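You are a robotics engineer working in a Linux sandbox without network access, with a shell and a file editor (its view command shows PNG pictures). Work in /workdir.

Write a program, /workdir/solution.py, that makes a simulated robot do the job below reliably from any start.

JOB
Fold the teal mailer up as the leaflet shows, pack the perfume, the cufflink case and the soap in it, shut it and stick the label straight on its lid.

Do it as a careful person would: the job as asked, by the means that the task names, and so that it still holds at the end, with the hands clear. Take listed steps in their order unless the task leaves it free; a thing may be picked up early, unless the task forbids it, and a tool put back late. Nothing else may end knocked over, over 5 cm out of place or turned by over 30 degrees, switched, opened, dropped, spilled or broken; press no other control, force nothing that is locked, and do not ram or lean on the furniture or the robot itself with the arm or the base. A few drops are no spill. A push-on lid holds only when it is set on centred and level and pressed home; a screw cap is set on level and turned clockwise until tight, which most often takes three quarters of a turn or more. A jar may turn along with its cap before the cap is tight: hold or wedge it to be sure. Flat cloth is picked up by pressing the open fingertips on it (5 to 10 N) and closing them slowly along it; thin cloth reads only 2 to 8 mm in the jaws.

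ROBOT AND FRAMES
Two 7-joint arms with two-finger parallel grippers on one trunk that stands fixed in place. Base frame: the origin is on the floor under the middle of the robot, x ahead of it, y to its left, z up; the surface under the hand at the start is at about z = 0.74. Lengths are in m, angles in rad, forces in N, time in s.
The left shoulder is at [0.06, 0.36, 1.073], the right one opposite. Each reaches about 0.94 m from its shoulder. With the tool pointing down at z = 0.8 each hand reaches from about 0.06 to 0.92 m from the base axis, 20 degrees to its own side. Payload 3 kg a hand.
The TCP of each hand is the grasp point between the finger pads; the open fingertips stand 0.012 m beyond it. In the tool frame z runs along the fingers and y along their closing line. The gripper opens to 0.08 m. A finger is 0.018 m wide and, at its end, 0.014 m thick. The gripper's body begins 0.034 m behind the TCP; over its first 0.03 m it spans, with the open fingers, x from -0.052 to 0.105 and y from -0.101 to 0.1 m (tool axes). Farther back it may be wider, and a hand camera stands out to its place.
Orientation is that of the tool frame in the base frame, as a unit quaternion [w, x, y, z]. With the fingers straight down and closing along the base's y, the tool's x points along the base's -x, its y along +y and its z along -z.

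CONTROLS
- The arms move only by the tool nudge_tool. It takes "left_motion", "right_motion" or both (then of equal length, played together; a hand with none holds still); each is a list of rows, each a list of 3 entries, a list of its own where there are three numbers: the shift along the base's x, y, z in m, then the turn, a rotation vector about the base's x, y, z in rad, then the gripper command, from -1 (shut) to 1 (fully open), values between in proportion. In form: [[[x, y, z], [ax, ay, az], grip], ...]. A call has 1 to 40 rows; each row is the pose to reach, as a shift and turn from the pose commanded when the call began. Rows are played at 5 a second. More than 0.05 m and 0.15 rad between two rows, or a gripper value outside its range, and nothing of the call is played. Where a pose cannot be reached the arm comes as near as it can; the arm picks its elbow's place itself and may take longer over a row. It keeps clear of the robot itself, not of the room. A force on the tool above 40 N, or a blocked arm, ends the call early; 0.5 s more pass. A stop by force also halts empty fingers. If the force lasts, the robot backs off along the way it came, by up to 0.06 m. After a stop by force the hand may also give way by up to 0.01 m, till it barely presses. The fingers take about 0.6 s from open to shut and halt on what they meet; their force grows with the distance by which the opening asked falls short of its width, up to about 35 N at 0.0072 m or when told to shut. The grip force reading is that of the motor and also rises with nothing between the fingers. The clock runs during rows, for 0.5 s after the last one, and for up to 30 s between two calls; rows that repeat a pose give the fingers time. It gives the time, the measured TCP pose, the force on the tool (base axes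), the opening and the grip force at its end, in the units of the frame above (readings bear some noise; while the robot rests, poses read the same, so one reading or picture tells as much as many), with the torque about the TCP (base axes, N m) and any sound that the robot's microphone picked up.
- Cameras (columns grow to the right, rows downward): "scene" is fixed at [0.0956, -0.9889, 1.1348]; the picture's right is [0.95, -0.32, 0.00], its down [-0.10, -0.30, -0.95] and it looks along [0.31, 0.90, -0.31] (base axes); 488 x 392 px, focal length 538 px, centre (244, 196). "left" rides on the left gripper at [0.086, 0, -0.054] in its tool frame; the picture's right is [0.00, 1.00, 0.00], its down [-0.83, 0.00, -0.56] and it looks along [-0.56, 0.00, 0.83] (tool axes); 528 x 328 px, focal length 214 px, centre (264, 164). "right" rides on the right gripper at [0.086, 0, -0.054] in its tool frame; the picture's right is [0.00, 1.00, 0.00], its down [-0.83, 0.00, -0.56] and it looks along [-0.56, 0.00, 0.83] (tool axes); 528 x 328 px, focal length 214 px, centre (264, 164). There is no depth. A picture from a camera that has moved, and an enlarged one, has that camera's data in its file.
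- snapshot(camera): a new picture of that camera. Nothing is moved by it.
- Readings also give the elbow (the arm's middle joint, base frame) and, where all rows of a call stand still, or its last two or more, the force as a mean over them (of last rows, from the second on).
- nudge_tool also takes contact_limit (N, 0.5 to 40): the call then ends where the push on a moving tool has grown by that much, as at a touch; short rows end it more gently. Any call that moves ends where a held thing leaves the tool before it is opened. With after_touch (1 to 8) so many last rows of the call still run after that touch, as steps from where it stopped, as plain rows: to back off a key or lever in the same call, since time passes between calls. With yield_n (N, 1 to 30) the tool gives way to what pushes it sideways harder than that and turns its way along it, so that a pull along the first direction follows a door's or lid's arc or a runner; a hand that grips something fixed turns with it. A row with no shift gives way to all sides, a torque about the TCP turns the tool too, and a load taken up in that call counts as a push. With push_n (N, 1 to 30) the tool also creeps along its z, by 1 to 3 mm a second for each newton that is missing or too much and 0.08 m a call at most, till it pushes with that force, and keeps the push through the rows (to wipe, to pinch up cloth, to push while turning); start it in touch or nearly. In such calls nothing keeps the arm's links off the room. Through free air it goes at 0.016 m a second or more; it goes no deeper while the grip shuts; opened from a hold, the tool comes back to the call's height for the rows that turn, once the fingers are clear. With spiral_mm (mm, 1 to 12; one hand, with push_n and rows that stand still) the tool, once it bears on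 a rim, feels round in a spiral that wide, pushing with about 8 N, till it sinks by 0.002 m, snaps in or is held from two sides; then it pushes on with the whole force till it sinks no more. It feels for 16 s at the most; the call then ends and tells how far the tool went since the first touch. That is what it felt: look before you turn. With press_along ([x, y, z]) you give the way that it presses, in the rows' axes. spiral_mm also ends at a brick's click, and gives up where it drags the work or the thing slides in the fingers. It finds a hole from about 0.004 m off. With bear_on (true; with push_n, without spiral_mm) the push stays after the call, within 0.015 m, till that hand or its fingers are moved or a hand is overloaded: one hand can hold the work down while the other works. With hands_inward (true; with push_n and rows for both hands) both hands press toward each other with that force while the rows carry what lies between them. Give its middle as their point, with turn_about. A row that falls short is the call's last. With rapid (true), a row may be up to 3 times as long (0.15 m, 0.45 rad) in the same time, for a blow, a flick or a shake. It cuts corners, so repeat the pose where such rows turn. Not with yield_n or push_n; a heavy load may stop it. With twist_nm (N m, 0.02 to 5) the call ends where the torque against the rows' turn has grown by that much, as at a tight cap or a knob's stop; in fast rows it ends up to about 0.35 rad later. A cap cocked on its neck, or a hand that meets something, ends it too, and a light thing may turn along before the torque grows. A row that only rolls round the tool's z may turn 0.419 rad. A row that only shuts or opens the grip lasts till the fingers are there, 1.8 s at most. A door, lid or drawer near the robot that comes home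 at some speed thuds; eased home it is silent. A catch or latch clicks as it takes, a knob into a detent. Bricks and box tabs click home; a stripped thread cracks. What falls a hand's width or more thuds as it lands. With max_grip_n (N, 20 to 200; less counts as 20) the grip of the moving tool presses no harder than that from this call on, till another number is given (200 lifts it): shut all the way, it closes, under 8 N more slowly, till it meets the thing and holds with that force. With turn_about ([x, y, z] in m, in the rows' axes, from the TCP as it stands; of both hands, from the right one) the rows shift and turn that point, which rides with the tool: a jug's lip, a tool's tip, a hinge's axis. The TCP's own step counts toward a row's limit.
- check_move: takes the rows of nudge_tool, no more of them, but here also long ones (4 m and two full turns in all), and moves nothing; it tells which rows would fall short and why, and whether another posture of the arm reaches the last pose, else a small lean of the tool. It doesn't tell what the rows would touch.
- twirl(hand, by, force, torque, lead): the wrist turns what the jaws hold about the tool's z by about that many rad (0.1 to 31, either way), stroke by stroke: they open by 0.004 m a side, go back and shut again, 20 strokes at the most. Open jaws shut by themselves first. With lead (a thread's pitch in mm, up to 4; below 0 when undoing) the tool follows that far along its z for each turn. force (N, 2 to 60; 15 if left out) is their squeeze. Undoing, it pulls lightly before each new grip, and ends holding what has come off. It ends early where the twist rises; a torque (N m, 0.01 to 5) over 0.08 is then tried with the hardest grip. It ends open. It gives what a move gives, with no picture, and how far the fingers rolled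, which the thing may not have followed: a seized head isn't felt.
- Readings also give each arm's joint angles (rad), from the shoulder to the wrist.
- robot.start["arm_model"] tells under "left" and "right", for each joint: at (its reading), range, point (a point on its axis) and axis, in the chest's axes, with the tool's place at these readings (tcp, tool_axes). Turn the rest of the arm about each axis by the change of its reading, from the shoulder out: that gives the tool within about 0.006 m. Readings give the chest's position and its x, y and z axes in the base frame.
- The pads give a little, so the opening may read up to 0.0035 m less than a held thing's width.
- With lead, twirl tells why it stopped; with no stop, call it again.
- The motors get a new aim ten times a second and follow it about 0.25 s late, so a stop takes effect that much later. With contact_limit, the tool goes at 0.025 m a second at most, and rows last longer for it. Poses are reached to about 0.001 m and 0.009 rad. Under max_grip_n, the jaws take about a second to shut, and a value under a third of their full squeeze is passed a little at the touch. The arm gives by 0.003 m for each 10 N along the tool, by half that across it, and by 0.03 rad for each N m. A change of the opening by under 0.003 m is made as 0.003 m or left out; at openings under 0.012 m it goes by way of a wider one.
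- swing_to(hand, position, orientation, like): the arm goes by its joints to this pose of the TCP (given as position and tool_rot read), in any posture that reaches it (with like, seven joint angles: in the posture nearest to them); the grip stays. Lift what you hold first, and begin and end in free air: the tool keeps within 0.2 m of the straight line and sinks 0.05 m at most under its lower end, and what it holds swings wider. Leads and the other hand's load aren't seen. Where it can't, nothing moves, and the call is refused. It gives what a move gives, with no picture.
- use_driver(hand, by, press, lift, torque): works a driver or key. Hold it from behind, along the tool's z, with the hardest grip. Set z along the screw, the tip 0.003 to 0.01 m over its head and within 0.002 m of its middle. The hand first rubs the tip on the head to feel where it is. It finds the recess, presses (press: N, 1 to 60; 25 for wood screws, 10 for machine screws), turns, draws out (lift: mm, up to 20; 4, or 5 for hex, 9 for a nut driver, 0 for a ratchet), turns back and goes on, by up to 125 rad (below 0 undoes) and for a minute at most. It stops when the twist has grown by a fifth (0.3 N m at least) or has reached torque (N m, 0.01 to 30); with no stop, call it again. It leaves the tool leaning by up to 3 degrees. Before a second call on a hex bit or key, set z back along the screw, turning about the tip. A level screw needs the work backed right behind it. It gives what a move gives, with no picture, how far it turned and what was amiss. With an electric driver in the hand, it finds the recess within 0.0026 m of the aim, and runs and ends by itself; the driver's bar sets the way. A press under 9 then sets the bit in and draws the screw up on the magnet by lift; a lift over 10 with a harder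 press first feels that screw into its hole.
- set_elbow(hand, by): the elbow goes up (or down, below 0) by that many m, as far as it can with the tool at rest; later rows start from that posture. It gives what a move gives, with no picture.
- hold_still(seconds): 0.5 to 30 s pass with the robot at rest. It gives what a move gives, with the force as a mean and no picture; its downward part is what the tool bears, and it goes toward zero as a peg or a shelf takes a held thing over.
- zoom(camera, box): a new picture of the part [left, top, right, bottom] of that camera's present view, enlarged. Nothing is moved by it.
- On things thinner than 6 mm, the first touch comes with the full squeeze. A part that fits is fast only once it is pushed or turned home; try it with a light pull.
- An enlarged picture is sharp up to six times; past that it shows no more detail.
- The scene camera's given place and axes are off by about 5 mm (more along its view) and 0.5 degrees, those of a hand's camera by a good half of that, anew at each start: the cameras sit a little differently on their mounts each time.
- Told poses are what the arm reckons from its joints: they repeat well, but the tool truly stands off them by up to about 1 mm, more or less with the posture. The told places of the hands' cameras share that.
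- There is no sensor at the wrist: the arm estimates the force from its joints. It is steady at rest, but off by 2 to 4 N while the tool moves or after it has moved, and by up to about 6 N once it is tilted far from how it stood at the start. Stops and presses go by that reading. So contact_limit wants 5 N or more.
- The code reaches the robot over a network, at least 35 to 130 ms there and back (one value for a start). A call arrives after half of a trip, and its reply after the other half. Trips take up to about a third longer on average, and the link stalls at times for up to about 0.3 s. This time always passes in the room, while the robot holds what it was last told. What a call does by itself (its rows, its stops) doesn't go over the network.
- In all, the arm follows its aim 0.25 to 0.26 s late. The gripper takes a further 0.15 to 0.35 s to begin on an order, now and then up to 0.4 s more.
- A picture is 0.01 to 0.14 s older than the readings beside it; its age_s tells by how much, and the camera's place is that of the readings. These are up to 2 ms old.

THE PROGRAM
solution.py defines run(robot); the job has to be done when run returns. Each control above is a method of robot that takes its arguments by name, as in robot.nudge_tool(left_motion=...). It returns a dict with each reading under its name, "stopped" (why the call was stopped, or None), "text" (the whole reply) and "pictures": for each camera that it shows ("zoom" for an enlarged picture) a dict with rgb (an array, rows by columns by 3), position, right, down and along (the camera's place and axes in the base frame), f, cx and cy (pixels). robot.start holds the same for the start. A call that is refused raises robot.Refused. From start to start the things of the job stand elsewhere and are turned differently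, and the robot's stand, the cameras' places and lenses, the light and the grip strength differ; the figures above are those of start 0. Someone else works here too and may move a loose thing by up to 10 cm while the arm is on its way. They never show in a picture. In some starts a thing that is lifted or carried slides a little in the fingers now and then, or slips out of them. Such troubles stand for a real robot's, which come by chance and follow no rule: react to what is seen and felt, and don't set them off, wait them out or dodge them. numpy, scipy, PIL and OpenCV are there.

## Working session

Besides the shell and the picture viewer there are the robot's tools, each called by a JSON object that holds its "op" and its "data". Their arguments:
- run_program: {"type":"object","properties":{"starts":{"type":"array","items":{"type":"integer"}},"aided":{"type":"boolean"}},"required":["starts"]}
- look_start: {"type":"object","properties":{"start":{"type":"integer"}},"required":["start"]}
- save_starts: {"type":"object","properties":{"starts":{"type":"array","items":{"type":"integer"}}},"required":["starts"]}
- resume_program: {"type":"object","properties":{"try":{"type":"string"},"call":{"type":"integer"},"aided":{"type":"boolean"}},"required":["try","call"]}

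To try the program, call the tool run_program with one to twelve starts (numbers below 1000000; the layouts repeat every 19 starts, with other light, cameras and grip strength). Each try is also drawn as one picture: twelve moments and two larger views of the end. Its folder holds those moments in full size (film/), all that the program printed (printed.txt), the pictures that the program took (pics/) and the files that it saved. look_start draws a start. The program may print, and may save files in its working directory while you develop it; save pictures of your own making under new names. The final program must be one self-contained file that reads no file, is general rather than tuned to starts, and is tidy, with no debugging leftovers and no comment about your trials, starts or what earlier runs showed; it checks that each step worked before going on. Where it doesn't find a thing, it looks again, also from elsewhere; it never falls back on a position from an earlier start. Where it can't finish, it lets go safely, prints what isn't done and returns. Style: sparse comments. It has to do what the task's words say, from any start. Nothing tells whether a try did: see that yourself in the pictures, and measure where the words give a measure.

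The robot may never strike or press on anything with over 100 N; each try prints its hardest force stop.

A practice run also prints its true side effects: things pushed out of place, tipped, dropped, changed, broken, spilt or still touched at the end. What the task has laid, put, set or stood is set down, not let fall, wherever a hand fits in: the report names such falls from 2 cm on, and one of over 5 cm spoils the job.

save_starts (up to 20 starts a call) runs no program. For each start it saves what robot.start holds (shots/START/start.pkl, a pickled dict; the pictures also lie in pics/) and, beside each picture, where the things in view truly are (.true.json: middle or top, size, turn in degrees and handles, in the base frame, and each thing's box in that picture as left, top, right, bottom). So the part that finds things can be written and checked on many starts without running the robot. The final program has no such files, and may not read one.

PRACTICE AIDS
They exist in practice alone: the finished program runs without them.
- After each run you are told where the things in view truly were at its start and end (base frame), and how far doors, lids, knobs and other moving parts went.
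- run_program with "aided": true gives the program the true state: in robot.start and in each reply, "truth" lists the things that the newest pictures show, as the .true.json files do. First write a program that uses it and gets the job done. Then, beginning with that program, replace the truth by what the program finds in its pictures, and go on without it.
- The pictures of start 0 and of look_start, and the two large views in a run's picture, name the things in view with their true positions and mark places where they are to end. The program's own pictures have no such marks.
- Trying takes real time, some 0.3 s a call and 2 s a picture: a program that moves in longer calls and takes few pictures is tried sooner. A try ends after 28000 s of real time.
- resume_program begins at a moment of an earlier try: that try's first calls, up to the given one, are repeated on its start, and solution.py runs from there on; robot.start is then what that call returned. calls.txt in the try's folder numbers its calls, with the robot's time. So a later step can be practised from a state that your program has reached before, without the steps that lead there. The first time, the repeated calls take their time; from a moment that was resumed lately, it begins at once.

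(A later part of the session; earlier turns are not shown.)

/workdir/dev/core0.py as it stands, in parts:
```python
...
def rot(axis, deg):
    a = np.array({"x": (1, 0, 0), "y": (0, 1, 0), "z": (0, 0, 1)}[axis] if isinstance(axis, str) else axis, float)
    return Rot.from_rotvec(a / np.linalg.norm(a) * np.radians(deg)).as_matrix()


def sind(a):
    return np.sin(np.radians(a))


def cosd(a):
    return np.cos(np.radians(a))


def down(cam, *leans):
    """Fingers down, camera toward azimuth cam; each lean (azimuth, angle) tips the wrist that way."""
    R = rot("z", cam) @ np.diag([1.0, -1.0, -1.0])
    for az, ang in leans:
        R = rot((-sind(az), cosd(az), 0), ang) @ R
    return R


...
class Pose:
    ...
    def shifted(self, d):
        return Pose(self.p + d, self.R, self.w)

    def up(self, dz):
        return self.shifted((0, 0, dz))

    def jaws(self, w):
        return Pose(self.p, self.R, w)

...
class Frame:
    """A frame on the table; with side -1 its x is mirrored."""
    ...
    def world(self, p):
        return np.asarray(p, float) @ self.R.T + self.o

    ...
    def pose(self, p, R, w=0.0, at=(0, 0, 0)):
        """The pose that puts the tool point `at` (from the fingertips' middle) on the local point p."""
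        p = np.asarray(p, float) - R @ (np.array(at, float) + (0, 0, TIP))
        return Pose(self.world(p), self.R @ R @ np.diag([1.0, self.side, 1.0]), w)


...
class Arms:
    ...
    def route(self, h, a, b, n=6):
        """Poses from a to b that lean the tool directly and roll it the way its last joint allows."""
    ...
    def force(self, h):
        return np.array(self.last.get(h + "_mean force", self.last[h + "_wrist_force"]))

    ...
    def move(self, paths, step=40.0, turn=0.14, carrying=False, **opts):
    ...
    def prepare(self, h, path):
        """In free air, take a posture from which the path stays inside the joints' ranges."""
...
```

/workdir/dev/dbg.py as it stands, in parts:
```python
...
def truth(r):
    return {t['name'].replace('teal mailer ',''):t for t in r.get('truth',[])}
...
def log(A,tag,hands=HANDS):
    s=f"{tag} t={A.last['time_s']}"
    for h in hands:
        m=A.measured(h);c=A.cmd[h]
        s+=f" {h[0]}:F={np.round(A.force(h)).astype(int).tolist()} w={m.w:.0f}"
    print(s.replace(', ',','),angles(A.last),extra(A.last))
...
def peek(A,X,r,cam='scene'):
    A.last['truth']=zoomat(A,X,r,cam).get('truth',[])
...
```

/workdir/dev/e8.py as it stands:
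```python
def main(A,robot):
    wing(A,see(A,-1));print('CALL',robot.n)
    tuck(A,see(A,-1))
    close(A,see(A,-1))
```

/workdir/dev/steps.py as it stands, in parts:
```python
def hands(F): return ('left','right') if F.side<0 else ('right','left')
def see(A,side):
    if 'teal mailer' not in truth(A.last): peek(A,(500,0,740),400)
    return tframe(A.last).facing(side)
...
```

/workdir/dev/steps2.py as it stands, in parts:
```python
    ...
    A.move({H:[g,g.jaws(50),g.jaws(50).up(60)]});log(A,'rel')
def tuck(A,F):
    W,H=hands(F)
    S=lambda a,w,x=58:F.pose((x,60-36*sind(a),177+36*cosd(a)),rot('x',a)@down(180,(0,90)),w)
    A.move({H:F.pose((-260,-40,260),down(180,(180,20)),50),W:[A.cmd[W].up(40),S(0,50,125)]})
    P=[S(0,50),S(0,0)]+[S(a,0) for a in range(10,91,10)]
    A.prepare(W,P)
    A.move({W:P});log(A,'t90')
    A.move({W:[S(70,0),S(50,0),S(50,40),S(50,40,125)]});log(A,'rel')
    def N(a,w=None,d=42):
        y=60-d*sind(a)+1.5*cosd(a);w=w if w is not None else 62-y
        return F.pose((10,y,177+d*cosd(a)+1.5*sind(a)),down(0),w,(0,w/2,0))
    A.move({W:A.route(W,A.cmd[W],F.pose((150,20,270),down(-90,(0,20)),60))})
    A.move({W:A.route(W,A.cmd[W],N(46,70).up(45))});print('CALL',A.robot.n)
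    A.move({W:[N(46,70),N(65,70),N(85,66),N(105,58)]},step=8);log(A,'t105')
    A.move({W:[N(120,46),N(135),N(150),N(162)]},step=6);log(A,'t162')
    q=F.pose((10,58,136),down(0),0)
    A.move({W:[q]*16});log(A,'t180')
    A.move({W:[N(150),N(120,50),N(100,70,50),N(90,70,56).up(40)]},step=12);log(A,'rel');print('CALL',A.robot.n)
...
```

```bash
cd /workdir; ls pics runs | head -120; ls runs/057_start6 runs/057_start6/film; cat dev/model.py dev/off.py; cat mk py last zs
```

```text
pics:

runs:
002_start6
003_start11
004_start6
005_start6
006_start6
007_start6
008_start6
009_start6
010_start6
011_start6
012_start6
013_start6
014_start6
015_start6
016_start12
017_start12
018_start12
019_start12
020_start12
021_start6
022_start6
023_start6
024_start6
025_start6
026_start6
027_start6
028_start6
029_start6
030_start6
031_start6
032_start6
033_start6
034_start12
035_start12
036_start12
037_start12
038_start12
039_start12
040_start12
041_start11
042_start10
042_start12
042_start6
043_start6
044_start6
045_start6
046_start6
047_start6
048_start6
049_start6
050_start6
051_start6
052_start6
053_start6
054_start6
055_start6
056_start6
057_start6
runs/057_start6:
calls.txt
film
film.png
printed.txt
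replies.txt
solution.py

runs/057_start6/film:
00_255s.png
01_269s.png
02_269s.png
03_286s.png
04_303s.png
05_324s.png
06_324s.png
07_345s.png
08_364s.png
09_384s.png
10_384s.png
11_389s.png
"""offline shapes + distances"""
import numpy as np, pickle, re, ast
from scipy.spatial import ConvexHull
def box(x,y,z): return np.array([[a,b,c] for a in x for b in y for c in z],float)
def ring(c,ax,r,n=12):
    ax=np.array(ax,float);u=np.cross(ax,[.3,.5,.8]);u/=np.linalg.norm(u);v=np.cross(ax,u)
    t=np.arange(n)*2*np.pi/n;return np.array(c)+r*(np.cos(t)[:,None]*u+np.sin(t)[:,None]*v)
def cyl(a,b,r,r2=None):
    a,b=np.array(a,float),np.array(b,float);ax=(b-a)/np.linalg.norm(b-a);return np.vstack([ring(a,ax,r),ring(b,ax,r2 or r)])
def hand_parts(w):
    P={}
    for s,n in ((1,'+'),(-1,'-')):
        h=w/2
        P['tip'+n]=np.vstack([box((-5.3,5.3),(s*h,s*(h+13.5)),(0,)),box((-7.8,7.8),(s*h,s*(h+13.5)),(-1,)),box((-8.8,8.8),(s*h,s*(h+13.5)),(-3.5,-18))])
        P['fin'+n]=np.vstack([box((-8.8,8.8),(s*(h+7),s*(h+15)),(-18,)),box((-10.5,10.5),(s*(h+10),s*(h+24.5)),(-35,-47))])
    P['body']=np.vstack([box((-17,17),(-92,92),(-46.5,)),box((-20,20),(-101,101),(-56,)),box((-29,29),(-96,96),(-118,))])
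    P['cw']=box((-52,-30),(-16,16),(-58,-98))
    P['cam']=np.array([[x,y,z] for y in(-13,13) for x,z in((90,-61),(109,-83),(88,-97),(73,-75))],float)
    P['stalk']=np.array([[x,y,z] for y in(-6,6) for x,z in((78,-80),(82,-89),(28,-110),(26,-99))],float)
    P['l7']=cyl((0,0,-125),(0,0,-168),44)
    P['knob']=np.vstack([box((-37,37),(-80,-30),(-133,-165)),box((-22,22),(-92,),(-133,-152))])
    P['cable']=box((-20,8),(40,97),(-118,-138))
    P['l6']=np.vstack([cyl((0,0,-168),(0,0,-285),45),ring((0,0,-302),(0,0,1),30)])
    return P
def hand_world(q,TIP=12.4):
    t=q.p+q.R[:,2]*TIP
    return {k:v@q.R.T+t for k,v in hand_parts(q.w).items()}
def arm_world(ch,j,w,Pose):
    p,R,pts,ax=ch.forward(np.array(j));P=hand_world(Pose(p,R,w))
    W=pts[4];a5=ax[4]*np.sign(ax[4]@(W-pts[3]));a6=ax[5];T=p-R[:,2]*207
    P['w6']=np.vstack([ring(W-55*a6,a6,30),ring(W-35*a6,a6,48),ring(W+40*a6,a6,48),ring(T,(T-W)/np.linalg.norm(T-W),43)])
    P['lobe']=np.vstack([ring(W+40*a6,a6,52),ring(W+85*a6,a6,45),ring(W-60*a5+128*a6,a6,25),ring(W-200*a5+50*a6,a5,35)])
    P['fore']=cyl(W-160*a5,W-400*a5,56)
    P['elb']=cyl(pts[3]-90*ax[3],pts[3]+90*ax[3],56)
    P['upper']=cyl(pts[0]-[0,0,330],pts[0]+[0,0,40],85)
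    P['up2']=cyl(pts[0],pts[2],62)
    return P
def gjk(A,B):
    """distance between hulls (0 if they cross)"""
    from scipy.optimize import nnls
    S=[A.mean(0)-B.mean(0)];v=S[0]
    for _ in range(40):
        w=A[np.argmin(A@v)]-B[np.argmax(B@v)]
        if v@v-v@w<1e-3*np.sqrt(v@v): break
        S.append(w);Q=np.array(S)
        l=nnls(np.vstack([Q.T,np.full(len(S),1e4)]),[0,0,0,1e4])[0];l/=l.sum()
        v=l@Q;S=[s for s,k in zip(S,l) if k>1e-9]
        if v@v<1e-3: return 0.0
    return float(np.sqrt(v@v))
_D=np.random.RandomState(0).randn(600,3);_D/=np.linalg.norm(_D,axis=1)[:,None]
def depth(A,B):
    N=np.vstack([_D,ConvexHull(A).equations[:,:3],-ConvexHull(B).equations[:,:3]])
    return float(((A@N.T).max(0)-(B@N.T).min(0)).min())
def near(PA,PB,cut=40):
    out=[]
    sb={k:(v.mean(0),np.linalg.norm(v-v.mean(0),axis=1).max()) for k,v in PB.items()}
    for a,A in PA.items():
        ca=A.mean(0);ra=np.linalg.norm(A-ca,axis=1).max()
        for b,B in PB.items():
            v=ca-sb[b][0];n=np.linalg.norm(v)
            if n-ra-sb[b][1]>cut or ((A@v).min()-(B@v).max())/n>cut: continue
            d=gjk(A,B)
            if d==0: d=-depth(A,B)
            if d<cut: out.append((round(d,1),a,b))
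    return sorted(out)
def replies(f):
    out=[]
    for blk in open(f).read().split('== ')[1:]:
        d={'text':blk,'n':int(blk.split()[0])}
        for l in blk.split('\n'):
            if ': ' in l:
                k,v=l.split(': ',1)
                try: d[k]=ast.literal_eval(v)
                except Exception: pass
        out.append(d)
    return out
"""offline mailer model, checks and drawing"""
import sys,pickle,numpy as np,cv2
sys.path.insert(0,'/workdir/dev')
from core0 import *
from model import *
def sym(h): return h+[(-x,y) for x,y in h[::-1]]
# name: parent, hinge point, axis, outline
PAN={'base':(None,None,None,sym([(90.7,-59),(90.7,59)])),
 'FW':('base',(0,-59),(-1,0),sym([(87.5,-119.5),(87.5,-59)])),
 'BW':('base',(0,59),(1,0),sym([(87.5,59),(87.5,120)])),
 'LID':('BW',(0,120),(1,0),sym([(80,120),(80,234.5)])),
 'TF':('LID',(0,234.5),(1,0),sym([(75,234.5),(75,270),(69,283),(55,288.5)]))}
for s,n in((1,'R'),(-1,'L')):
    m=lambda h:[(s*x,y) for x,y in h]
    ear=[(87.5,62),(142,62),(142,102),(118,116),(87.5,117)]
    PAN[n+'FE']=('FW',(s*87.5,0),(0,-s),m([(x,-y) for x,y in ear]))
    PAN[n+'BE']=('BW',(s*87.5,0),(0,-s),m(ear))
    PAN[n+'OW']=('base',(s*90.7,0),(0,-s),m([(90.7,-60),(152,-60),(152,60),(90.7,60)]))
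    PAN[n+'WT']=(n+'OW',(s*152,0),(0,-s),m([(152,-56),(158.5,-56),(158.5,56),(152,56)]))
    PAN[n+'IW']=(n+'WT',(s*158.5,0),(0,-s),m([(158.5,-56),(217.5,-53),(220,-43),(220,43),(217.5,53),(158.5,56)]))
    PAN[n+'LW']=('LID',(s*79.5,0),(0,-s),m([(80,122),(100,125),(118,138),(131,170),(131,209),(80,227)]))
def mailer(F,**ang):
    T={'base':(np.eye(3),np.zeros(3))};out={}
    for n,(par,p,a,o) in PAN.items():
        if par:
            Q=rot((*a,0),ang.get(n,0));p=np.array((*p,1.5));R,t=T[par];T[n]=R@Q,t+R@(p-Q@p)
        R,t=T[n];out[n]=F.world(np.array([(x,y,z) for x,y in o for z in(0,3)])@R.T+t)
    return out
ST=pickle.load(open('/workdir/shots/12/start.pkl','rb'))
CH={h:Chain(ST,h) for h in HANDS}
def hw(q): return hand_world(q)
def low(q):
    P=hw(q);k=min(P,key=lambda k:P[k][:,2].min());return k,round(P[k][:,2].min()-740,1)
def fmt(l,n=4): return ' '.join(f'{a}/{b}:{d:.0f}' for d,a,b in l[:n])
def track(h,poses,q=None):
    """joints along a path from the start posture"""
    ch=CH[h];q=np.array(ch.at if q is None else q);p,R,*_=ch.forward(q);a=Pose(p,R);out=[]
    for b in poses:
        n=int(max(np.array(a.gap(b))/(30,.12)))+1
        for j in range(n): q=ch.follow(q,a.toward(b,(j+1)/n))
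        out.append(q);a=b
    return out
def lim(h,q):
    m=CH[h].margin(q);return f'j{m.argmin()+1}:{m.min():.2f}'
def draw(F,scenes,views=('xz','yz','xy'),S=.8,lim=((-260,260),(-220,300),(-10,270)),f='/tmp/m.png'):
    cols=[(150,130,0),(0,0,220),(0,150,0),(120,120,120)];rows=[]
    for sc in scenes:
        row=[]
        for v in views:
            i,j=['xyz'.index(c) for c in v];W=int((lim[i][1]-lim[i][0])*S);H=int((lim[j][1]-lim[j][0])*S);im=np.full((H,W,3),255,'u1')
            for P,c in zip(sc,cols):
                for k,V in P.items():
                    L=F.local(V);u=np.c_[(L[:,i]-lim[i][0])*S,(lim[j][1]-L[:,j])*S]
                    cv2.polylines(im,[cv2.convexHull((u*8).astype('i4'))],True,c,1,cv2.LINE_AA,3)
            cv2.rectangle(im,(0,0),(W-1,H-1),(200,200,200));row.append(im)
        H=max(r.shape[0] for r in row);rows.append(np.hstack([np.pad(r,((H-r.shape[0],0),(0,0),(0,0)),constant_values=255) for r in row]))
    k=max(1,1500//rows[0].shape[1]);rows+=[0*rows[0]+255]*(-len(rows)%k)
    cv2.imwrite(f,np.vstack([np.hstack(rows[i:i+k]) for i in range(0,len(rows),k)]))
def selfmotion(h,q,pose,n=14,d=.12):
    ch=CH[h];out=[np.array(q)]
    for sg in(1,-1):
        x=np.array(q);prev=None
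        for i in range(n):
            p,R,pts,ax=ch.forward(x);J=np.vstack([np.cross(ax,p-pts).T/300,ax.T]);v=np.linalg.svd(J)[2][-1]
            v=v*(np.sign(v@prev) if prev is not None else sg*np.sign(v[0]-v[2]));prev=v
            x=ch.follow(x+d*v,pose);out=out+[x] if sg>0 else [x]+out
    return out
def chk(F,tag,P,H,angs,pre=(),skip=()):
  W,O=('left','right') if F.side<0 else ('right','left')
  Q=track(W,list(pre)+P);qh=track(O,[H.up(100),H])[-1];print(tag,'H',lim(O,qh));AH=arm_world(CH[O],qh,H.w,Pose);sc=[]
  for a,p,q in zip(angs,P[-len(angs):],Q[-len(angs):]):
    M=mailer(F,**a);AW=arm_world(CH[W],q,p.w,Pose);sc.append((M,AW,AH))
    print(list(a.values())[:3],lim(W,q),np.round(q[4:],1),low(p)[0],float(low(p)[1]),'W:',fmt(near(hw(p),M,10)),'| H:',fmt(near({k:v for k,v in hw(H).items() if k[:3]!='tip'},M,8),2),'|',fmt(near(AW,AH,60),1))
  return sc
#!/bin/bash
cd /workdir; cat dev/core0.py dev/dbg.py "$@" > solution.py
#!/bin/bash
cd /workdir; PYTHONPATH=/workdir/dev:$PYTHONPATH python3 "$@"
#!/bin/bash
cd /workdir; ls -d runs/* | tail -${1:-1} | head -1
#!/bin/bash
cd /workdir; python3 dev/mont.py /tmp/m.png ${1:-3} ${2:-1} $(./last)/pics/*_zoom.png
```

View /workdir/runs/057_start6/film.png

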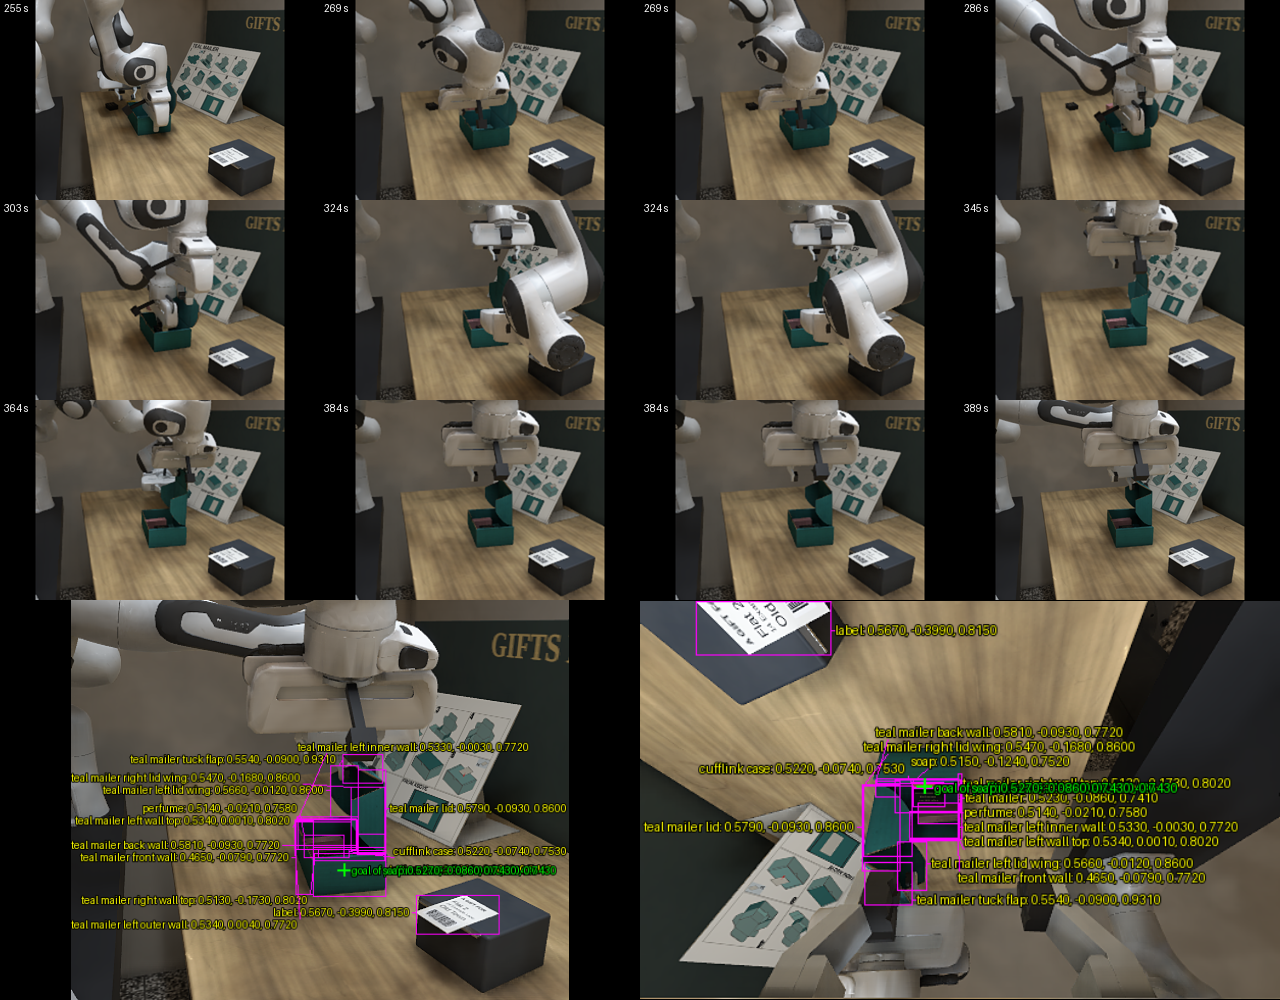

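```bash
cd /workdir; cat runs/057_start6/printed.txt; ls shots/6 shots/6/pics; ls runs/002_start6/pics runs/003_start11/pics
```

```text
prepare left 0.11 0.26 [-2.4 -0.7  2.4  2.1  1.8  1.9  0.5] [-2.2 -0.9  2.2  2.1  1.9  2.1  0.6]
hold t=353.8 l:F=[-1,-1,2] w=0 r:F=[0,1,2] w=3 LLW=16 LWT=93 LOW=90 RLW=92 LIW=87 BW=90 RWT=93 RBE=90 RIW=86 M=504,-82,742,-97,0 
40 t=355.6 l:F=[2,-1,3] w=0 r:F=[0,0,3] w=3 LLW=38 FW=90 
108 t=357.6 l:F=[0,1,3] w=44 r:F=[0,0,4] w=3 LLW=106 TF=1 LID=-1 
160 t=362.4 l:F=[-1,0,2] w=16 r:F=[0,-1,4] w=3 LLW=161 TF=2 LID=-2 M=502,-83,742,-97,0 
rel t=366.4 l:F=[0,-2,2] w=49 r:F=[-1,1,1] w=50 LLW=92 TF=1 LID=-1 
CALL 9
prepare left 0.27 0.16 [-2.1 -0.8  2.2  2.1  2.   2.   0.7] [-2.3 -0.7  2.4  2.1  1.9  1.9  0.6]
t90 t=375.3 l:F=[0,-2,2] w=2 r:F=[-1,1,0] w=50 TF=74 LID=12 BW=91 M=536,-87,744,-97,2 
rel t=378.1 l:F=[-1,-2,2] w=40 r:F=[-1,1,0] w=50 TF=36 LID=2 M=525,-85,741,-97,0 
CALL 14
t105 t=386.9 l:F=[0,0,4] w=59 r:F=[0,1,1] w=50 TF=43 
TROUBLE call 16 stopped in row 7 (left hand): the force on the tool passed its limit at 42 N (the readings are from after the stop); the commanded pose is now the measured one
shots/6:
pics
start.pkl

shots/6/pics:
000_left.json
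000_left.png
000_left.true.json
000_right.json
000_right.png
000_right.true.json
000_scene.json
000_scene.png
000_scene.true.json
runs/002_start6/pics:
000_left.json
000_left.png
000_right.json
000_right.png
000_scene.json
000_scene.png
001_zoom.json
001_zoom.png
002_zoom.json
002_zoom.png
003_zoom.json
003_zoom.png
004_zoom.json
004_zoom.png
005_zoom.json
005_zoom.png
006_zoom.json
006_zoom.png
007_zoom.json
007_zoom.png
008_zoom.json
008_zoom.png
009_zoom.json
009_zoom.png

runs/003_start11/pics:
000_left.json
000_left.png
000_right.json
000_right.png
000_scene.json
000_scene.png
003_scene.json
003_scene.png
004_zoom.json
004_zoom.png
005_zoom.json
005_zoom.png
006_zoom.json
006_zoom.png
007_zoom.json
007_zoom.png
008_zoom.json
008_zoom.png
009_zoom.json
009_zoom.png
010_zoom.json
010_zoom.png
011_zoom.json
011_zoom.png
012_zoom.json
012_zoom.png
013_zoom.json
013_zoom.png
014_zoom.json
014_zoom.png
015_zoom.json
015_zoom.png
016_zoom.json
016_zoom.png
017_zoom.json
017_zoom.png
```

```bash
cd /workdir; python3 - <<'E'
s=open('dev/steps2.py').read()
i=s.index('def tuck')
s=s[:i]+'''def tuck(A,F,top=180):
    W,H=hands(F)
    S=lambda a,w,x=60,dz=0:F.pose((x,60-38*sind(a),177+38*cosd(a)+dz),rot('x',a)@down(180,(0,90)),w)
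    def N(a,w=None,d=42):
        y=60-d*sind(a)+1.5*cosd(a);w=w if w is not None else 62-y
        return F.pose((-25,y,177+d*cosd(a)+1.5*sind(a)),down(180),w,(0,-w/2,0))
    A.move({H:N(88,66).up(90).shifted(F.R@(-40,0,0)),W:[A.cmd[W].up(40),S(0,50,125)]})
    P=[S(0,50),S(0,0),S(0,0,dz=-3)]+[S(a,0,dz=-3) for a in range(11,89,11)]
    A.prepare(W,P)
    A.move({W:P});log(A,'t90')
    A.move({H:[N(88,66).up(30),N(88,66).up(8),N(88,66).up(1)],W:[S(88,0)]});log(A,'over')
    A.move({W:[S(88,12,dz=4),S(88,12,110,6),S(60,12,170,6)]});log(A,'rel')
    A.move({H:[N(105,58),N(120,46),N(135),N(150),N(162)]},step=6);log(A,'t162');print('CALL',A.robot.n)
    q=F.pose((-25,59,136),down(180),0)
    A.move({H:[q]*25});log(A,'t180')
    A.move({H:[N(150),N(120,50),N(100,70,46),N(90,70,48).up(20)]},step=12);log(A,'rel');print('CALL',A.robot.n)
def close(A,F):
    W,H=hands(F)
    C=lambda a,r:F.pose((0,59-r*sind(a),62.5+r*cosd(a)+1.5*sind(a)),down(0),0,(0,6,0))
    A.move({W:[C(0,140),C(0,140),C(0,125),C(0,119),C(0,116),C(0,113)]});log(A,'c0')
    for L in((10,20,35,50),(58,66,75),(84,90),(92,94)):
        A.move({W:[C(a,113) for a in L]},step=6);log(A,f'c{L[-1]}',[W])
        if A.force(W)[2]>20: break
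    peek(A,F.world((0,0,60)),110,W)
    A.move({W:A.cmd[W].up(90)},step=12);log(A,'up')
    peek(A,F.world((0,0,60)),130);log(A,'end')
'''
open('dev/steps2.py','w').write(s)
open('dev/e8.py','w').write('''def main(A,robot):
    tuck(A,see(A,-1))
    close(A,see(A,1))
''')
E
./mk dev/ops.py dev/steps.py dev/steps2.py dev/e8.py; ./py - <<'E'
from core0 import *
F=Frame((0,0,0),0)
print(down(180).round(2), down(0).round(2))
E
python3 - <<'E'
import json
t=json.load(open('/workdir/shots/6/pics/000_scene.true.json'))
for x in (t if isinstance(t,list) else t['things']):
    print({k:v for k,v in x.items() if k!='box'})
E
```

```text
[[-1.  0.  0.]
 [ 0.  1.  0.]
 [ 0.  0. -1.]] [[ 1.  0.  0.]
 [ 0. -1.  0.]
 [ 0.  0. -1.]]
{'name': 'teal mailer', 'centre': [0.433, -0.085, 0.741], 'size': [0.181, 0.118, 0.003], 'yaw': -94.0, 'tilt': 0, 'foot_top_z': [0.74, 0.743]}
{'name': 'perfume', 'centre': [0.56, 0.192, 0.751], 'size': [0.08, 0.03, 0.022], 'yaw': -163.0, 'tilt': 0, 'foot_top_z': [0.74, 0.762]}
{'name': 'teal mailer inside', 'top': [0.437, -0.085, 0.743], 'size': [0.137, 0.091], 'yaw': -94.0}
{'name': 'cufflink case', 'centre': [0.374, 0.243, 0.75], 'size': [0.05, 0.04, 0.02], 'yaw': 105.0, 'tilt': 0, 'foot_top_z': [0.74, 0.76]}
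{'name': 'soap', 'centre': [0.468, 0.248, 0.749], 'size': [0.052, 0.036, 0.018], 'yaw': 98.0, 'tilt': 0, 'foot_top_z': [0.74, 0.758]}
{'name': 'label', 'centre': [0.567, -0.399, 0.815], 'size': [0.056, 0.084, 0.0], 'yaw': -77.0, 'tilt': 0, 'foot_top_z': [0.814, 0.816]}
{'name': 'teal mailer left inner wall', 'centre': [0.446, 0.104, 0.741], 'handles': [[0.447, 0.126, 0.741]], 'moves': 'turns', 'axis': [1.0, -0.07, 0.0], 'pivot': [0.444, 0.074, 0.741], 'now': 0.0, 'shut_open': [90.0, 0.0]}
{'name': 'teal mailer left wall top', 'centre': [0.443, 0.071, 0.741], 'moves': 'turns', 'axis': [1.0, -0.07, 0.0], 'pivot': [0.443, 0.067, 0.741], 'now': 0.0, 'shut_open': [90.0, 0.0]}
{'name': 'teal mailer left back ear', 'centre': [0.528, 0.023, 0.741], 'handles': [[0.526, 0.044, 0.741]], 'moves': 'turns', 'axis': [1.0, -0.07, 0.0], 'pivot': [0.529, -0.003, 0.741], 'now': 0.0, 'shut_open': [90.0, 0.0]}
{'name': 'teal mailer left outer wall', 'centre': [0.441, 0.037, 0.741], 'moves': 'turns', 'axis': [1.0, -0.07, 0.0], 'pivot': [0.439, 0.006, 0.741], 'now': -0.0, 'shut_open': [90.0, 0.0]}
{'name': 'leaflet', 'centre': [0.808, 0.16, 0.873], 'size': [0.42, 0.193, 0.265], 'yaw': -77.0, 'tilt': 0, 'foot_top_z': [0.74, 1.005]}
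{'name': 'teal mailer right back ear', 'centre': [0.513, -0.204, 0.741], 'handles': [[0.508, -0.224, 0.741]], 'moves': 'turns', 'axis': [-1.0, 0.07, 0.0], 'pivot': [0.517, -0.178, 0.741], 'now': 0.0, 'shut_open': [90.0, 0.0]}
{'name': 'teal mailer right outer wall', 'centre': [0.425, -0.206, 0.741], 'moves': 'turns', 'axis': [-1.0, 0.07, 0.0], 'pivot': [0.427, -0.175, 0.741], 'now': -0.0, 'shut_open': [90.0, 0.0]}
{'name': 'teal mailer right wall top', 'centre': [0.422, -0.24, 0.741], 'moves': 'turns', 'axis': [-1.0, 0.07, 0.0], 'pivot': [0.423, -0.236, 0.741], 'now': 0.0, 'shut_open': [90.0, 0.0]}
{'name': 'teal mailer left lid wing', 'centre': [0.618, 0.005, 0.741], 'handles': [[0.631, 0.026, 0.741]], 'moves': 'turns', 'axis': [1.0, -0.07, 0.0], 'pivot': [0.614, -0.017, 0.741], 'now': 0.0, 'shut_open': [90.0, 0.0]}
{'name': 'teal mailer right inner wall', 'centre': [0.42, -0.273, 0.741], 'handles': [[0.419, -0.295, 0.741]], 'moves': 'turns', 'axis': [-1.0, 0.07, 0.0], 'pivot': [0.422, -0.243, 0.741], 'now': 0.0, 'shut_open': [90.0, 0.0]}
```

{"op": "resume_program", "data": {"try": "057_start6", "call": 135, "aided": true}}

```text
start 6: the program ran to its end; ended at 397 s after 10 calls; force stops 1, the hardest at 46 N; side effects: gift mailer lid is still touched; picture: runs/058_start6/film.png
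truly, at the start (base frame, m): teal mailer middle [0.433, -0.085, 0.741], turned -94.0 degrees; perfume middle [0.56, 0.192, 0.751], turned -163.0 degrees; teal mailer inside top [0.437, -0.085, 0.743], turned -94.0 degrees; cufflink case middle [0.374, 0.243, 0.75], turned 105.0 degrees; soap middle [0.468, 0.248, 0.749], turned 98.0 degrees; label middle [0.567, -0.399, 0.815], turned -77.0 degrees; teal mailer left inner wall middle [0.446, 0.104, 0.741], turned to 0.0 degrees (shut 90.0, open 0.0); teal mailer left wall top middle [0.443, 0.071, 0.741], turned to 0.0 degrees (shut 90.0, open 0.0); teal mailer left back ear middle [0.528, 0.023, 0.741], turned to 0.0 degrees (shut 90.0, open 0.0); teal mailer left outer wall middle [0.441, 0.037, 0.741], turned to -0.0 degrees (shut 90.0, open 0.0); leaflet middle [0.808, 0.16, 0.873], turned -77.0 degrees; teal mailer right back ear middle [0.513, -0.204, 0.741], turned to 0.0 degrees (shut 90.0, open 0.0); teal mailer right outer wall middle [0.425, -0.206, 0.741], turned to -0.0 degrees (shut 90.0, open 0.0); teal mailer right wall top middle [0.422, -0.24, 0.741], turned to 0.0 degrees (shut 90.0, open 0.0); teal mailer left lid wing middle [0.618, 0.005, 0.741], turned to 0.0 degrees (shut 90.0, open 0.0); teal mailer right inner wall middle [0.42, -0.273, 0.741], turned to 0.0 degrees (shut 90.0, open 0.0)
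truly, at the end (base frame, m): teal mailer middle [0.506, -0.083, 0.741], turned -97.0 degrees; perfume middle [0.5, -0.017, 0.758], turned -180.0 degrees; soap middle [0.5, -0.121, 0.752], turned 173.0 degrees; label middle [0.567, -0.399, 0.815], turned -77.0 degrees; teal mailer tuck flap middle [0.449, -0.075, 0.826], turned to 88.8 degrees (shut 90.0, open 0.0); teal mailer lid middle [0.512, -0.083, 0.827], turned to 64.4 degrees (shut 90.0, open 0.0); teal mailer front wall middle [0.447, -0.075, 0.772], turned to 89.2 degrees (shut 90.0, open 0.0); teal mailer right lid wing middle [0.492, -0.16, 0.806], turned to 92.1 degrees (shut 90.0, open 0.0); teal mailer right wall top middle [0.495, -0.17, 0.802], turned to 93.0 degrees (shut 90.0, open 0.0); teal mailer right front ear middle [0.462, -0.165, 0.771], turned to 89.5 degrees (shut 90.0, open 0.0); teal mailer right inner wall middle [0.496, -0.166, 0.772], turned to 86.3 degrees (shut 90.0, open 0.0); teal mailer back wall middle [0.564, -0.09, 0.772], turned to 90.9 degrees (shut 90.0, open 0.0); teal mailer right outer wall middle [0.495, -0.173, 0.772], turned to 89.6 degrees (shut 90.0, open 0.0); leaflet middle [0.808, 0.16, 0.873], turned -77.0 degrees; label feeder middle [0.606, -0.389, 0.777], turned -77.0 degrees
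truly, parts that move: teal mailer left inner wall turns from 90 (shut) to 0 (open) degrees: 0 at the start, 0 to 86.8 on the way, 86.8 at the end; teal mailer left wall top turns from 90 (shut) to 0 (open) degrees: 0 at the start, 0 to 92.7 on the way, 92.6 at the end; teal mailer left back ear turns from 90 (shut) to 0 (open) degrees: 0 at the start, 0 to 0 on the way, 0 at the end; teal mailer left outer wall turns from 90 (shut) to 0 (open) degrees: -0 at the start, -0 to -0 on the way, -0 at the end; teal mailer right back ear turns from 90 (shut) to 0 (open) degrees: 0 at the start, 0 to 0 on the way, 0 at the end; teal mailer right outer wall turns from 90 (shut) to 0 (open) degrees: -0 at the start, -0 to 89.6 on the way, 89.6 at the end; teal mailer right wall top turns from 90 (shut) to 0 (open) degrees: 0 at the start, 0 to 93.4 on the way, 93 at the end; teal mailer left lid wing turns from 90 (shut) to 0 (open) degrees: 0 at the start, 0 to 161.2 on the way, 91.6 at the end
prepare left 0.27 0.16 [-2.1 -0.8  2.2  2.1  2.   2.   0.7] [-2.3 -0.7  2.4  2.1  1.9  1.8  0.6]
t90 t=374.4 l:F=[-2,-1,11] w=2 r:F=[0,0,1] w=66 LLW=92 TF=87 LID=3 LWT=93 LIW=87 RLW=92 BW=90 FW=90 RWT=93 RIW=86 ROW=90 M=503,-82,743,-97,1 
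over t=375.8 l:F=[-1,-2,2] w=2 r:F=[-1,0,1] w=66 TF=86 LID=2 M=504,-82,741,-97,0 
rel t=377.8 l:F=[0,-2,3] w=12 r:F=[-2,1,3] w=66 TF=82 LID=4 M=509,-81,741,-97,0 
t162 t=380.4 l:F=[0,-2,3] w=12 r:F=[-1,0,4] w=15 TF=161 LID=3 BW=91 
CALL 5
t180 t=386.0 l:F=[0,-2,3] w=12 r:F=[0,1,3] w=7 TF=172 LID=2 BW=90 
rel t=388.2 l:F=[0,-2,3] w=12 r:F=[-1,0,0] w=70 TF=101 LID=-1 M=503,-82,741,-97,0 
CALL 7
c0 t=390.0 l:F=[-1,-2,3] w=12 r:F=[0,-1,5] w=0  
c50 t=394.2 r:F=[0,2,3] w=0 LID=48 BW=91 M=505,-82,741,-97,0 
TROUBLE call 10 stopped in row 9 (right hand): the force on the tool passed its limit at 46 N (the readings are from after the stop); the commanded pose is now the measured one
```

View /workdir/runs/058_start6/film.png

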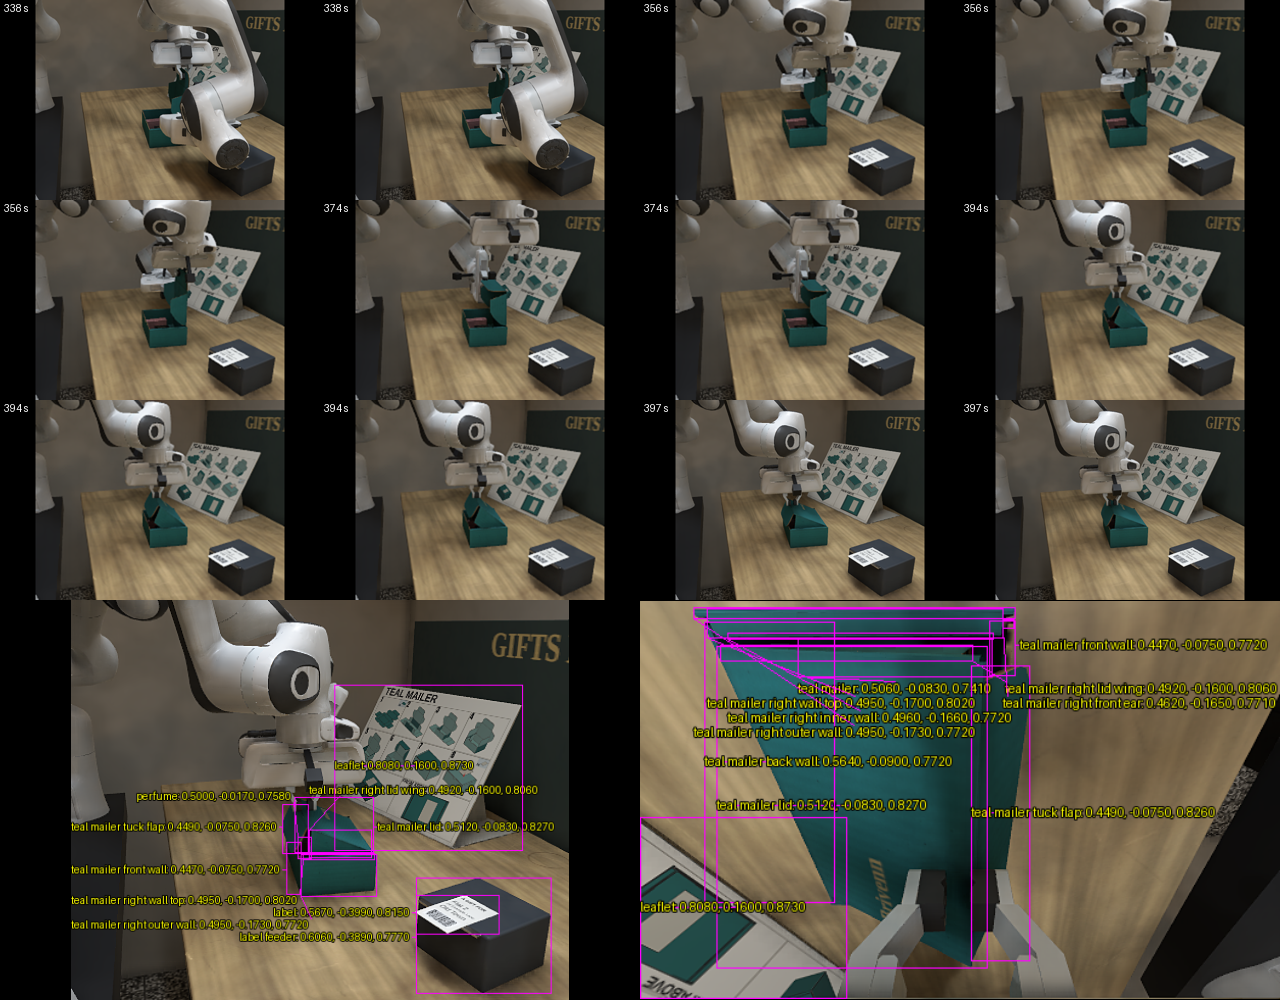

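```bash
cd /workdir; python3 - <<'E'
s=open('dev/steps2.py').read()
i=s.index('def close')
s=s[:i]+'''def close(A,F):
    W,H=hands(F)
    C=lambda a,r=113:F.pose((-25,59-r*sind(a),62.5+r*cosd(a)+1.5*sind(a)),down(180),0,(0,6,0))
    G=lambda y,x=60:F.pose((x,y,86),down(180,(0,60)),0,(0,13.6,0))
    A.move({H:[C(0,140),C(0,140),C(0,125),C(0,119),C(0,116),C(0)]});log(A,'c0')
    A.move({H:[C(a) for a in(10,20,35,50,57)]},step=6);log(A,'c57',[H])
    A.move({W:A.route(W,A.cmd[W],G(-85,130).up(40))+[G(-80)]})
    A.move({W:G(-47)},step=8);log(A,'guide');print('CALL',A.robot.n)
    A.move({H:[C(63),C(69)],W:[G(-47),G(-50)]},step=5);log(A,'c69')
    A.move({W:[G(-75),G(-80,150).up(60)]});log(A,'away')
    for L in((75,84,88),(90,91),(92,93)):
        A.move({H:[C(a) for a in L]},step=5);log(A,f'c{L[-1]}',[H])
        if A.force(H)[2]>20: break
    print('CALL',A.robot.n)
    A.move({H:A.cmd[H].up(90)},step=12);log(A,'up')
    peek(A,F.world((0,0,60)),110,H)
    A.last=A.robot.hold_still(seconds=5)
    peek(A,F.world((0,0,60)),130);log(A,'end')
'''
open('dev/steps2.py','w').write(s)
open('dev/e8.py','w').write('''def main(A,robot):
    close(A,see(A,-1))
''')
E
./mk dev/ops.py dev/steps.py dev/steps2.py dev/e8.py
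```

```text
(no output)
```

{"op": "resume_program", "data": {"try": "058_start6", "call": 142, "aided": true}}

```text
start 6: the program ran to its end; ended at 415 s after 15 calls; force stops 0; side effects: none; picture: runs/059_start6/film.png
truly, at the start (base frame, m): teal mailer middle [0.433, -0.085, 0.741], turned -94.0 degrees; perfume middle [0.56, 0.192, 0.751], turned -163.0 degrees; teal mailer inside top [0.437, -0.085, 0.743], turned -94.0 degrees; cufflink case middle [0.374, 0.243, 0.75], turned 105.0 degrees; soap middle [0.468, 0.248, 0.749], turned 98.0 degrees; label middle [0.567, -0.399, 0.815], turned -77.0 degrees; teal mailer left inner wall middle [0.446, 0.104, 0.741], turned to 0.0 degrees (shut 90.0, open 0.0); teal mailer left wall top middle [0.443, 0.071, 0.741], turned to 0.0 degrees (shut 90.0, open 0.0); teal mailer left back ear middle [0.528, 0.023, 0.741], turned to 0.0 degrees (shut 90.0, open 0.0); teal mailer left outer wall middle [0.441, 0.037, 0.741], turned to -0.0 degrees (shut 90.0, open 0.0); leaflet middle [0.808, 0.16, 0.873], turned -77.0 degrees; teal mailer right back ear middle [0.513, -0.204, 0.741], turned to 0.0 degrees (shut 90.0, open 0.0); teal mailer right outer wall middle [0.425, -0.206, 0.741], turned to -0.0 degrees (shut 90.0, open 0.0); teal mailer right wall top middle [0.422, -0.24, 0.741], turned to 0.0 degrees (shut 90.0, open 0.0); teal mailer left lid wing middle [0.618, 0.005, 0.741], turned to 0.0 degrees (shut 90.0, open 0.0); teal mailer right inner wall middle [0.42, -0.273, 0.741], turned to 0.0 degrees (shut 90.0, open 0.0)
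truly, at the end (base frame, m): teal mailer middle [0.508, -0.084, 0.741], turned -97.0 degrees; perfume middle [0.506, -0.019, 0.758], turned 178.0 degrees; cufflink case middle [0.51, -0.072, 0.753], turned 174.0 degrees; soap middle [0.502, -0.122, 0.752], turned 173.0 degrees; label middle [0.567, -0.399, 0.815], turned -77.0 degrees; teal mailer tuck flap middle [0.464, -0.078, 0.849], turned to 100.9 degrees (shut 90.0, open 0.0); teal mailer lid middle [0.521, -0.086, 0.838], turned to 51.0 degrees (shut 90.0, open 0.0); teal mailer right lid wing middle [0.496, -0.162, 0.821], turned to 92.1 degrees (shut 90.0, open 0.0); teal mailer front wall middle [0.449, -0.077, 0.772], turned to 89.3 degrees (shut 90.0, open 0.0); teal mailer right wall top middle [0.497, -0.171, 0.802], turned to 93.3 degrees (shut 90.0, open 0.0); teal mailer left lid wing middle [0.516, -0.005, 0.821], turned to 89.0 degrees (shut 90.0, open 0.0); teal mailer left wall top middle [0.519, 0.003, 0.802], turned to 92.6 degrees (shut 90.0, open 0.0); teal mailer right inner wall middle [0.498, -0.167, 0.772], turned to 86.0 degrees (shut 90.0, open 0.0); teal mailer right outer wall middle [0.497, -0.174, 0.772], turned to 89.6 degrees (shut 90.0, open 0.0); teal mailer left outer wall middle [0.52, 0.006, 0.772], turned to 89.6 degrees (shut 90.0, open 0.0); teal mailer left inner wall middle [0.519, -0.001, 0.772], turned to 86.7 degrees (shut 90.0, open 0.0)
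truly, parts that move: teal mailer left inner wall turns from 90 (shut) to 0 (open) degrees: 0 at the start, 0 to 86.7 on the way, 86.7 at the end; teal mailer left wall top turns from 90 (shut) to 0 (open) degrees: 0 at the start, 0 to 92.6 on the way, 92.6 at the end; teal mailer left back ear turns from 90 (shut) to 0 (open) degrees: 0 at the start, 0 to 89.5 on the way, 89.5 at the end; teal mailer left outer wall turns from 90 (shut) to 0 (open) degrees: -0 at the start, -0 to 89.6 on the way, 89.6 at the end; teal mailer right back ear turns from 90 (shut) to 0 (open) degrees: 0 at the start, 0 to 0 on the way, 0 at the end; teal mailer right outer wall turns from 90 (shut) to 0 (open) degrees: -0 at the start, -0 to 89.6 on the way, 89.6 at the end; teal mailer right wall top turns from 90 (shut) to 0 (open) degrees: 0 at the start, 0 to 93.3 on the way, 93.3 at the end; teal mailer left lid wing turns from 90 (shut) to 0 (open) degrees: 0 at the start, 0 to 91.6 on the way, 89 at the end
c0 t=390.0 l:F=[-1,-2,2] w=12 r:F=[-1,-1,6] w=0 TF=101 LID=-1 RLW=92 LLW=92 RWT=93 BW=90 LWT=93 RIW=86 ROW=90 LOW=90 FW=90 LBE=90 M=503,-82,741,-97,0 
c57 t=394.8 r:F=[0,-1,2] w=0 LID=55 BW=91 LIW=87 M=506,-82,741,-97,0 
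guide t=399.4 l:F=[-1,0,0] w=0 r:F=[0,1,2] w=0 TF=108 LID=56 
CALL 4
c69 t=401.2 l:F=[0,-1,0] w=0 r:F=[-1,-1,2] w=0 TF=104 LID=68 M=508,-83,741,-98,0 
away t=402.7 l:F=[0,0,1] w=0 r:F=[-1,0,2] w=0  
c88 t=405.1 r:F=[-1,0,2] w=0 TF=97 LID=86 LLW=89 
c91 t=406.1 r:F=[-1,-1,2] w=0 TF=94 FW=89 LID=89 
c93 t=407.1 r:F=[-3,-3,8] w=0 LID=90 
CALL 9
up t=409.3 l:F=[0,-1,1] w=0 r:F=[-1,2,0] w=0 TF=101 LID=51 
end t=415.1 l:F=[0,-1,1] w=0 r:F=[-1,2,0] w=0
```

```bash
cd /workdir; cat > dev/e8.py <<'E'
def main(A,robot):
    F=see(A,-1);H='right'
    q=A.cmd[H].jaws(0)
    for d in(4,7,10):
        A.move({H:[q.up(-d)]*4},step=2);log(A,f'p{d}',[H]);print(truth(A.last)['lid']['now'])
    A.move({H:[q.up(-10)]*40});log(A,'held',[H])
    for d in(4,8,14,22,40,90):
        A.move({H:q.up(d)},step=6);log(A,f'up{d}',[H])
E
./mk dev/ops.py dev/steps.py dev/steps2.py dev/e8.py
```

```text
(no output)
```

{"op": "resume_program", "data": {"try": "059_start6", "call": 151, "aided": true}}

```text
start 6: the program ran to its end; ended at 428 s after 10 calls; force stops 0; side effects: none; picture: runs/060_start6/film.png
truly, at the start (base frame, m): teal mailer middle [0.433, -0.085, 0.741], turned -94.0 degrees; perfume middle [0.56, 0.192, 0.751], turned -163.0 degrees; teal mailer inside top [0.437, -0.085, 0.743], turned -94.0 degrees; cufflink case middle [0.374, 0.243, 0.75], turned 105.0 degrees; soap middle [0.468, 0.248, 0.749], turned 98.0 degrees; label middle [0.567, -0.399, 0.815], turned -77.0 degrees; teal mailer left inner wall middle [0.446, 0.104, 0.741], turned to 0.0 degrees (shut 90.0, open 0.0); teal mailer left wall top middle [0.443, 0.071, 0.741], turned to 0.0 degrees (shut 90.0, open 0.0); teal mailer left back ear middle [0.528, 0.023, 0.741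], turned to 0.0 degrees (shut 90.0, open 0.0); teal mailer left outer wall middle [0.441, 0.037, 0.741], turned to -0.0 degrees (shut 90.0, open 0.0); leaflet middle [0.808, 0.16, 0.873], turned -77.0 degrees; teal mailer right back ear middle [0.513, -0.204, 0.741], turned to 0.0 degrees (shut 90.0, open 0.0); teal mailer right outer wall middle [0.425, -0.206, 0.741], turned to -0.0 degrees (shut 90.0, open 0.0); teal mailer right wall top middle [0.422, -0.24, 0.741], turned to 0.0 degrees (shut 90.0, open 0.0); teal mailer left lid wing middle [0.618, 0.005, 0.741], turned to 0.0 degrees (shut 90.0, open 0.0); teal mailer right inner wall middle [0.42, -0.273, 0.741], turned to 0.0 degrees (shut 90.0, open 0.0)
truly, at the end (base frame, m): teal mailer middle [0.508, -0.084, 0.741], turned -97.0 degrees; perfume middle [0.506, -0.019, 0.758], turned 177.0 degrees; teal mailer inside top [0.512, -0.084, 0.743], turned -97.0 degrees; cufflink case middle [0.51, -0.072, 0.753], turned 174.0 degrees; soap middle [0.502, -0.122, 0.752], turned 173.0 degrees; label middle [0.567, -0.399, 0.815], turned -77.0 degrees; teal mailer tuck flap middle [0.458, -0.077, 0.823], turned to 103.7 degrees (shut 90.0, open 0.0); teal mailer lid middle [0.514, -0.085, 0.826], turned to 65.2 degrees (shut 90.0, open 0.0); teal mailer right lid wing middle [0.494, -0.161, 0.806], turned to 92.1 degrees (shut 90.0, open 0.0); teal mailer front wall middle [0.45, -0.076, 0.772], turned to 89.9 degrees (shut 90.0, open 0.0); teal mailer right wall top middle [0.497, -0.171, 0.802], turned to 93.3 degrees (shut 90.0, open 0.0); teal mailer right front ear middle [0.465, -0.167, 0.771], turned to 89.5 degrees (shut 90.0, open 0.0); teal mailer left lid wing middle [0.514, -0.004, 0.806],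 turned to 89.0 degrees (shut 90.0, open 0.0); teal mailer left wall top middle [0.519, 0.003, 0.802], turned to 92.6 degrees (shut 90.0, open 0.0); teal mailer right inner wall middle [0.498, -0.167, 0.772], turned to 86.1 degrees (shut 90.0, open 0.0); teal mailer right outer wall middle [0.497, -0.174, 0.772], turned to 89.6 degrees (shut 90.0, open 0.0)
truly, parts that move: teal mailer left inner wall turns from 90 (shut) to 0 (open) degrees: 0 at the start, 0 to 86.7 on the way, 86.7 at the end; teal mailer left wall top turns from 90 (shut) to 0 (open) degrees: 0 at the start, 0 to 92.6 on the way, 92.6 at the end; teal mailer left back ear turns from 90 (shut) to 0 (open) degrees: 0 at the start, 0 to 0 on the way, 0 at the end; teal mailer left outer wall turns from 90 (shut) to 0 (open) degrees: -0 at the start, -0 to 89.6 on the way, 89.6 at the end; teal mailer right back ear turns from 90 (shut) to 0 (open) degrees: 0 at the start, 0 to 0 on the way, 0 at the end; teal mailer right outer wall turns from 90 (shut) to 0 (open) degrees: -0 at the start, -0 to 89.6 on the way, 89.6 at the end; teal mailer right wall top turns from 90 (shut) to 0 (open) degrees: 0 at the start, 0 to 93.3 on the way, 93.3 at the end; teal mailer left lid wing turns from 90 (shut) to 0 (open) degrees: 0 at the start, 0 to 91.6 on the way, 89 at the end
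p4 t=408.7 r:F=[-5,-5,19] w=0 TF=93 FW=90 LID=90 RFE=90 RWT=93 RLW=92 RIW=86 ROW=90 LLW=89 LWT=93 M=508,-84,741,-97,0 
90.5
p7 t=410.3 r:F=[-6,-7,26] w=0 TF=92 LID=91 
91.1
p10 t=411.9 r:F=[-7,-8,31] w=0 LID=92 
91.5
held t=420.5 r:F=[-8,-8,32] w=0  
resync right [ 0.3  0.6 -3.7]
up4 t=421.7 r:F=[0,0,0] w=0 LID=90 
up8 t=422.7 r:F=[0,0,1] w=0 TF=93 LID=86 
up14 t=423.5 r:F=[-1,-1,0] w=0 TF=96 LID=83 
up22 t=424.5 r:F=[0,0,0] w=0 TF=98 LID=79 
up40 t=425.7 r:F=[-1,0,1] w=0 TF=104 LID=65 
up90 t=428.1 r:F=[-1,-1,0] w=0
```

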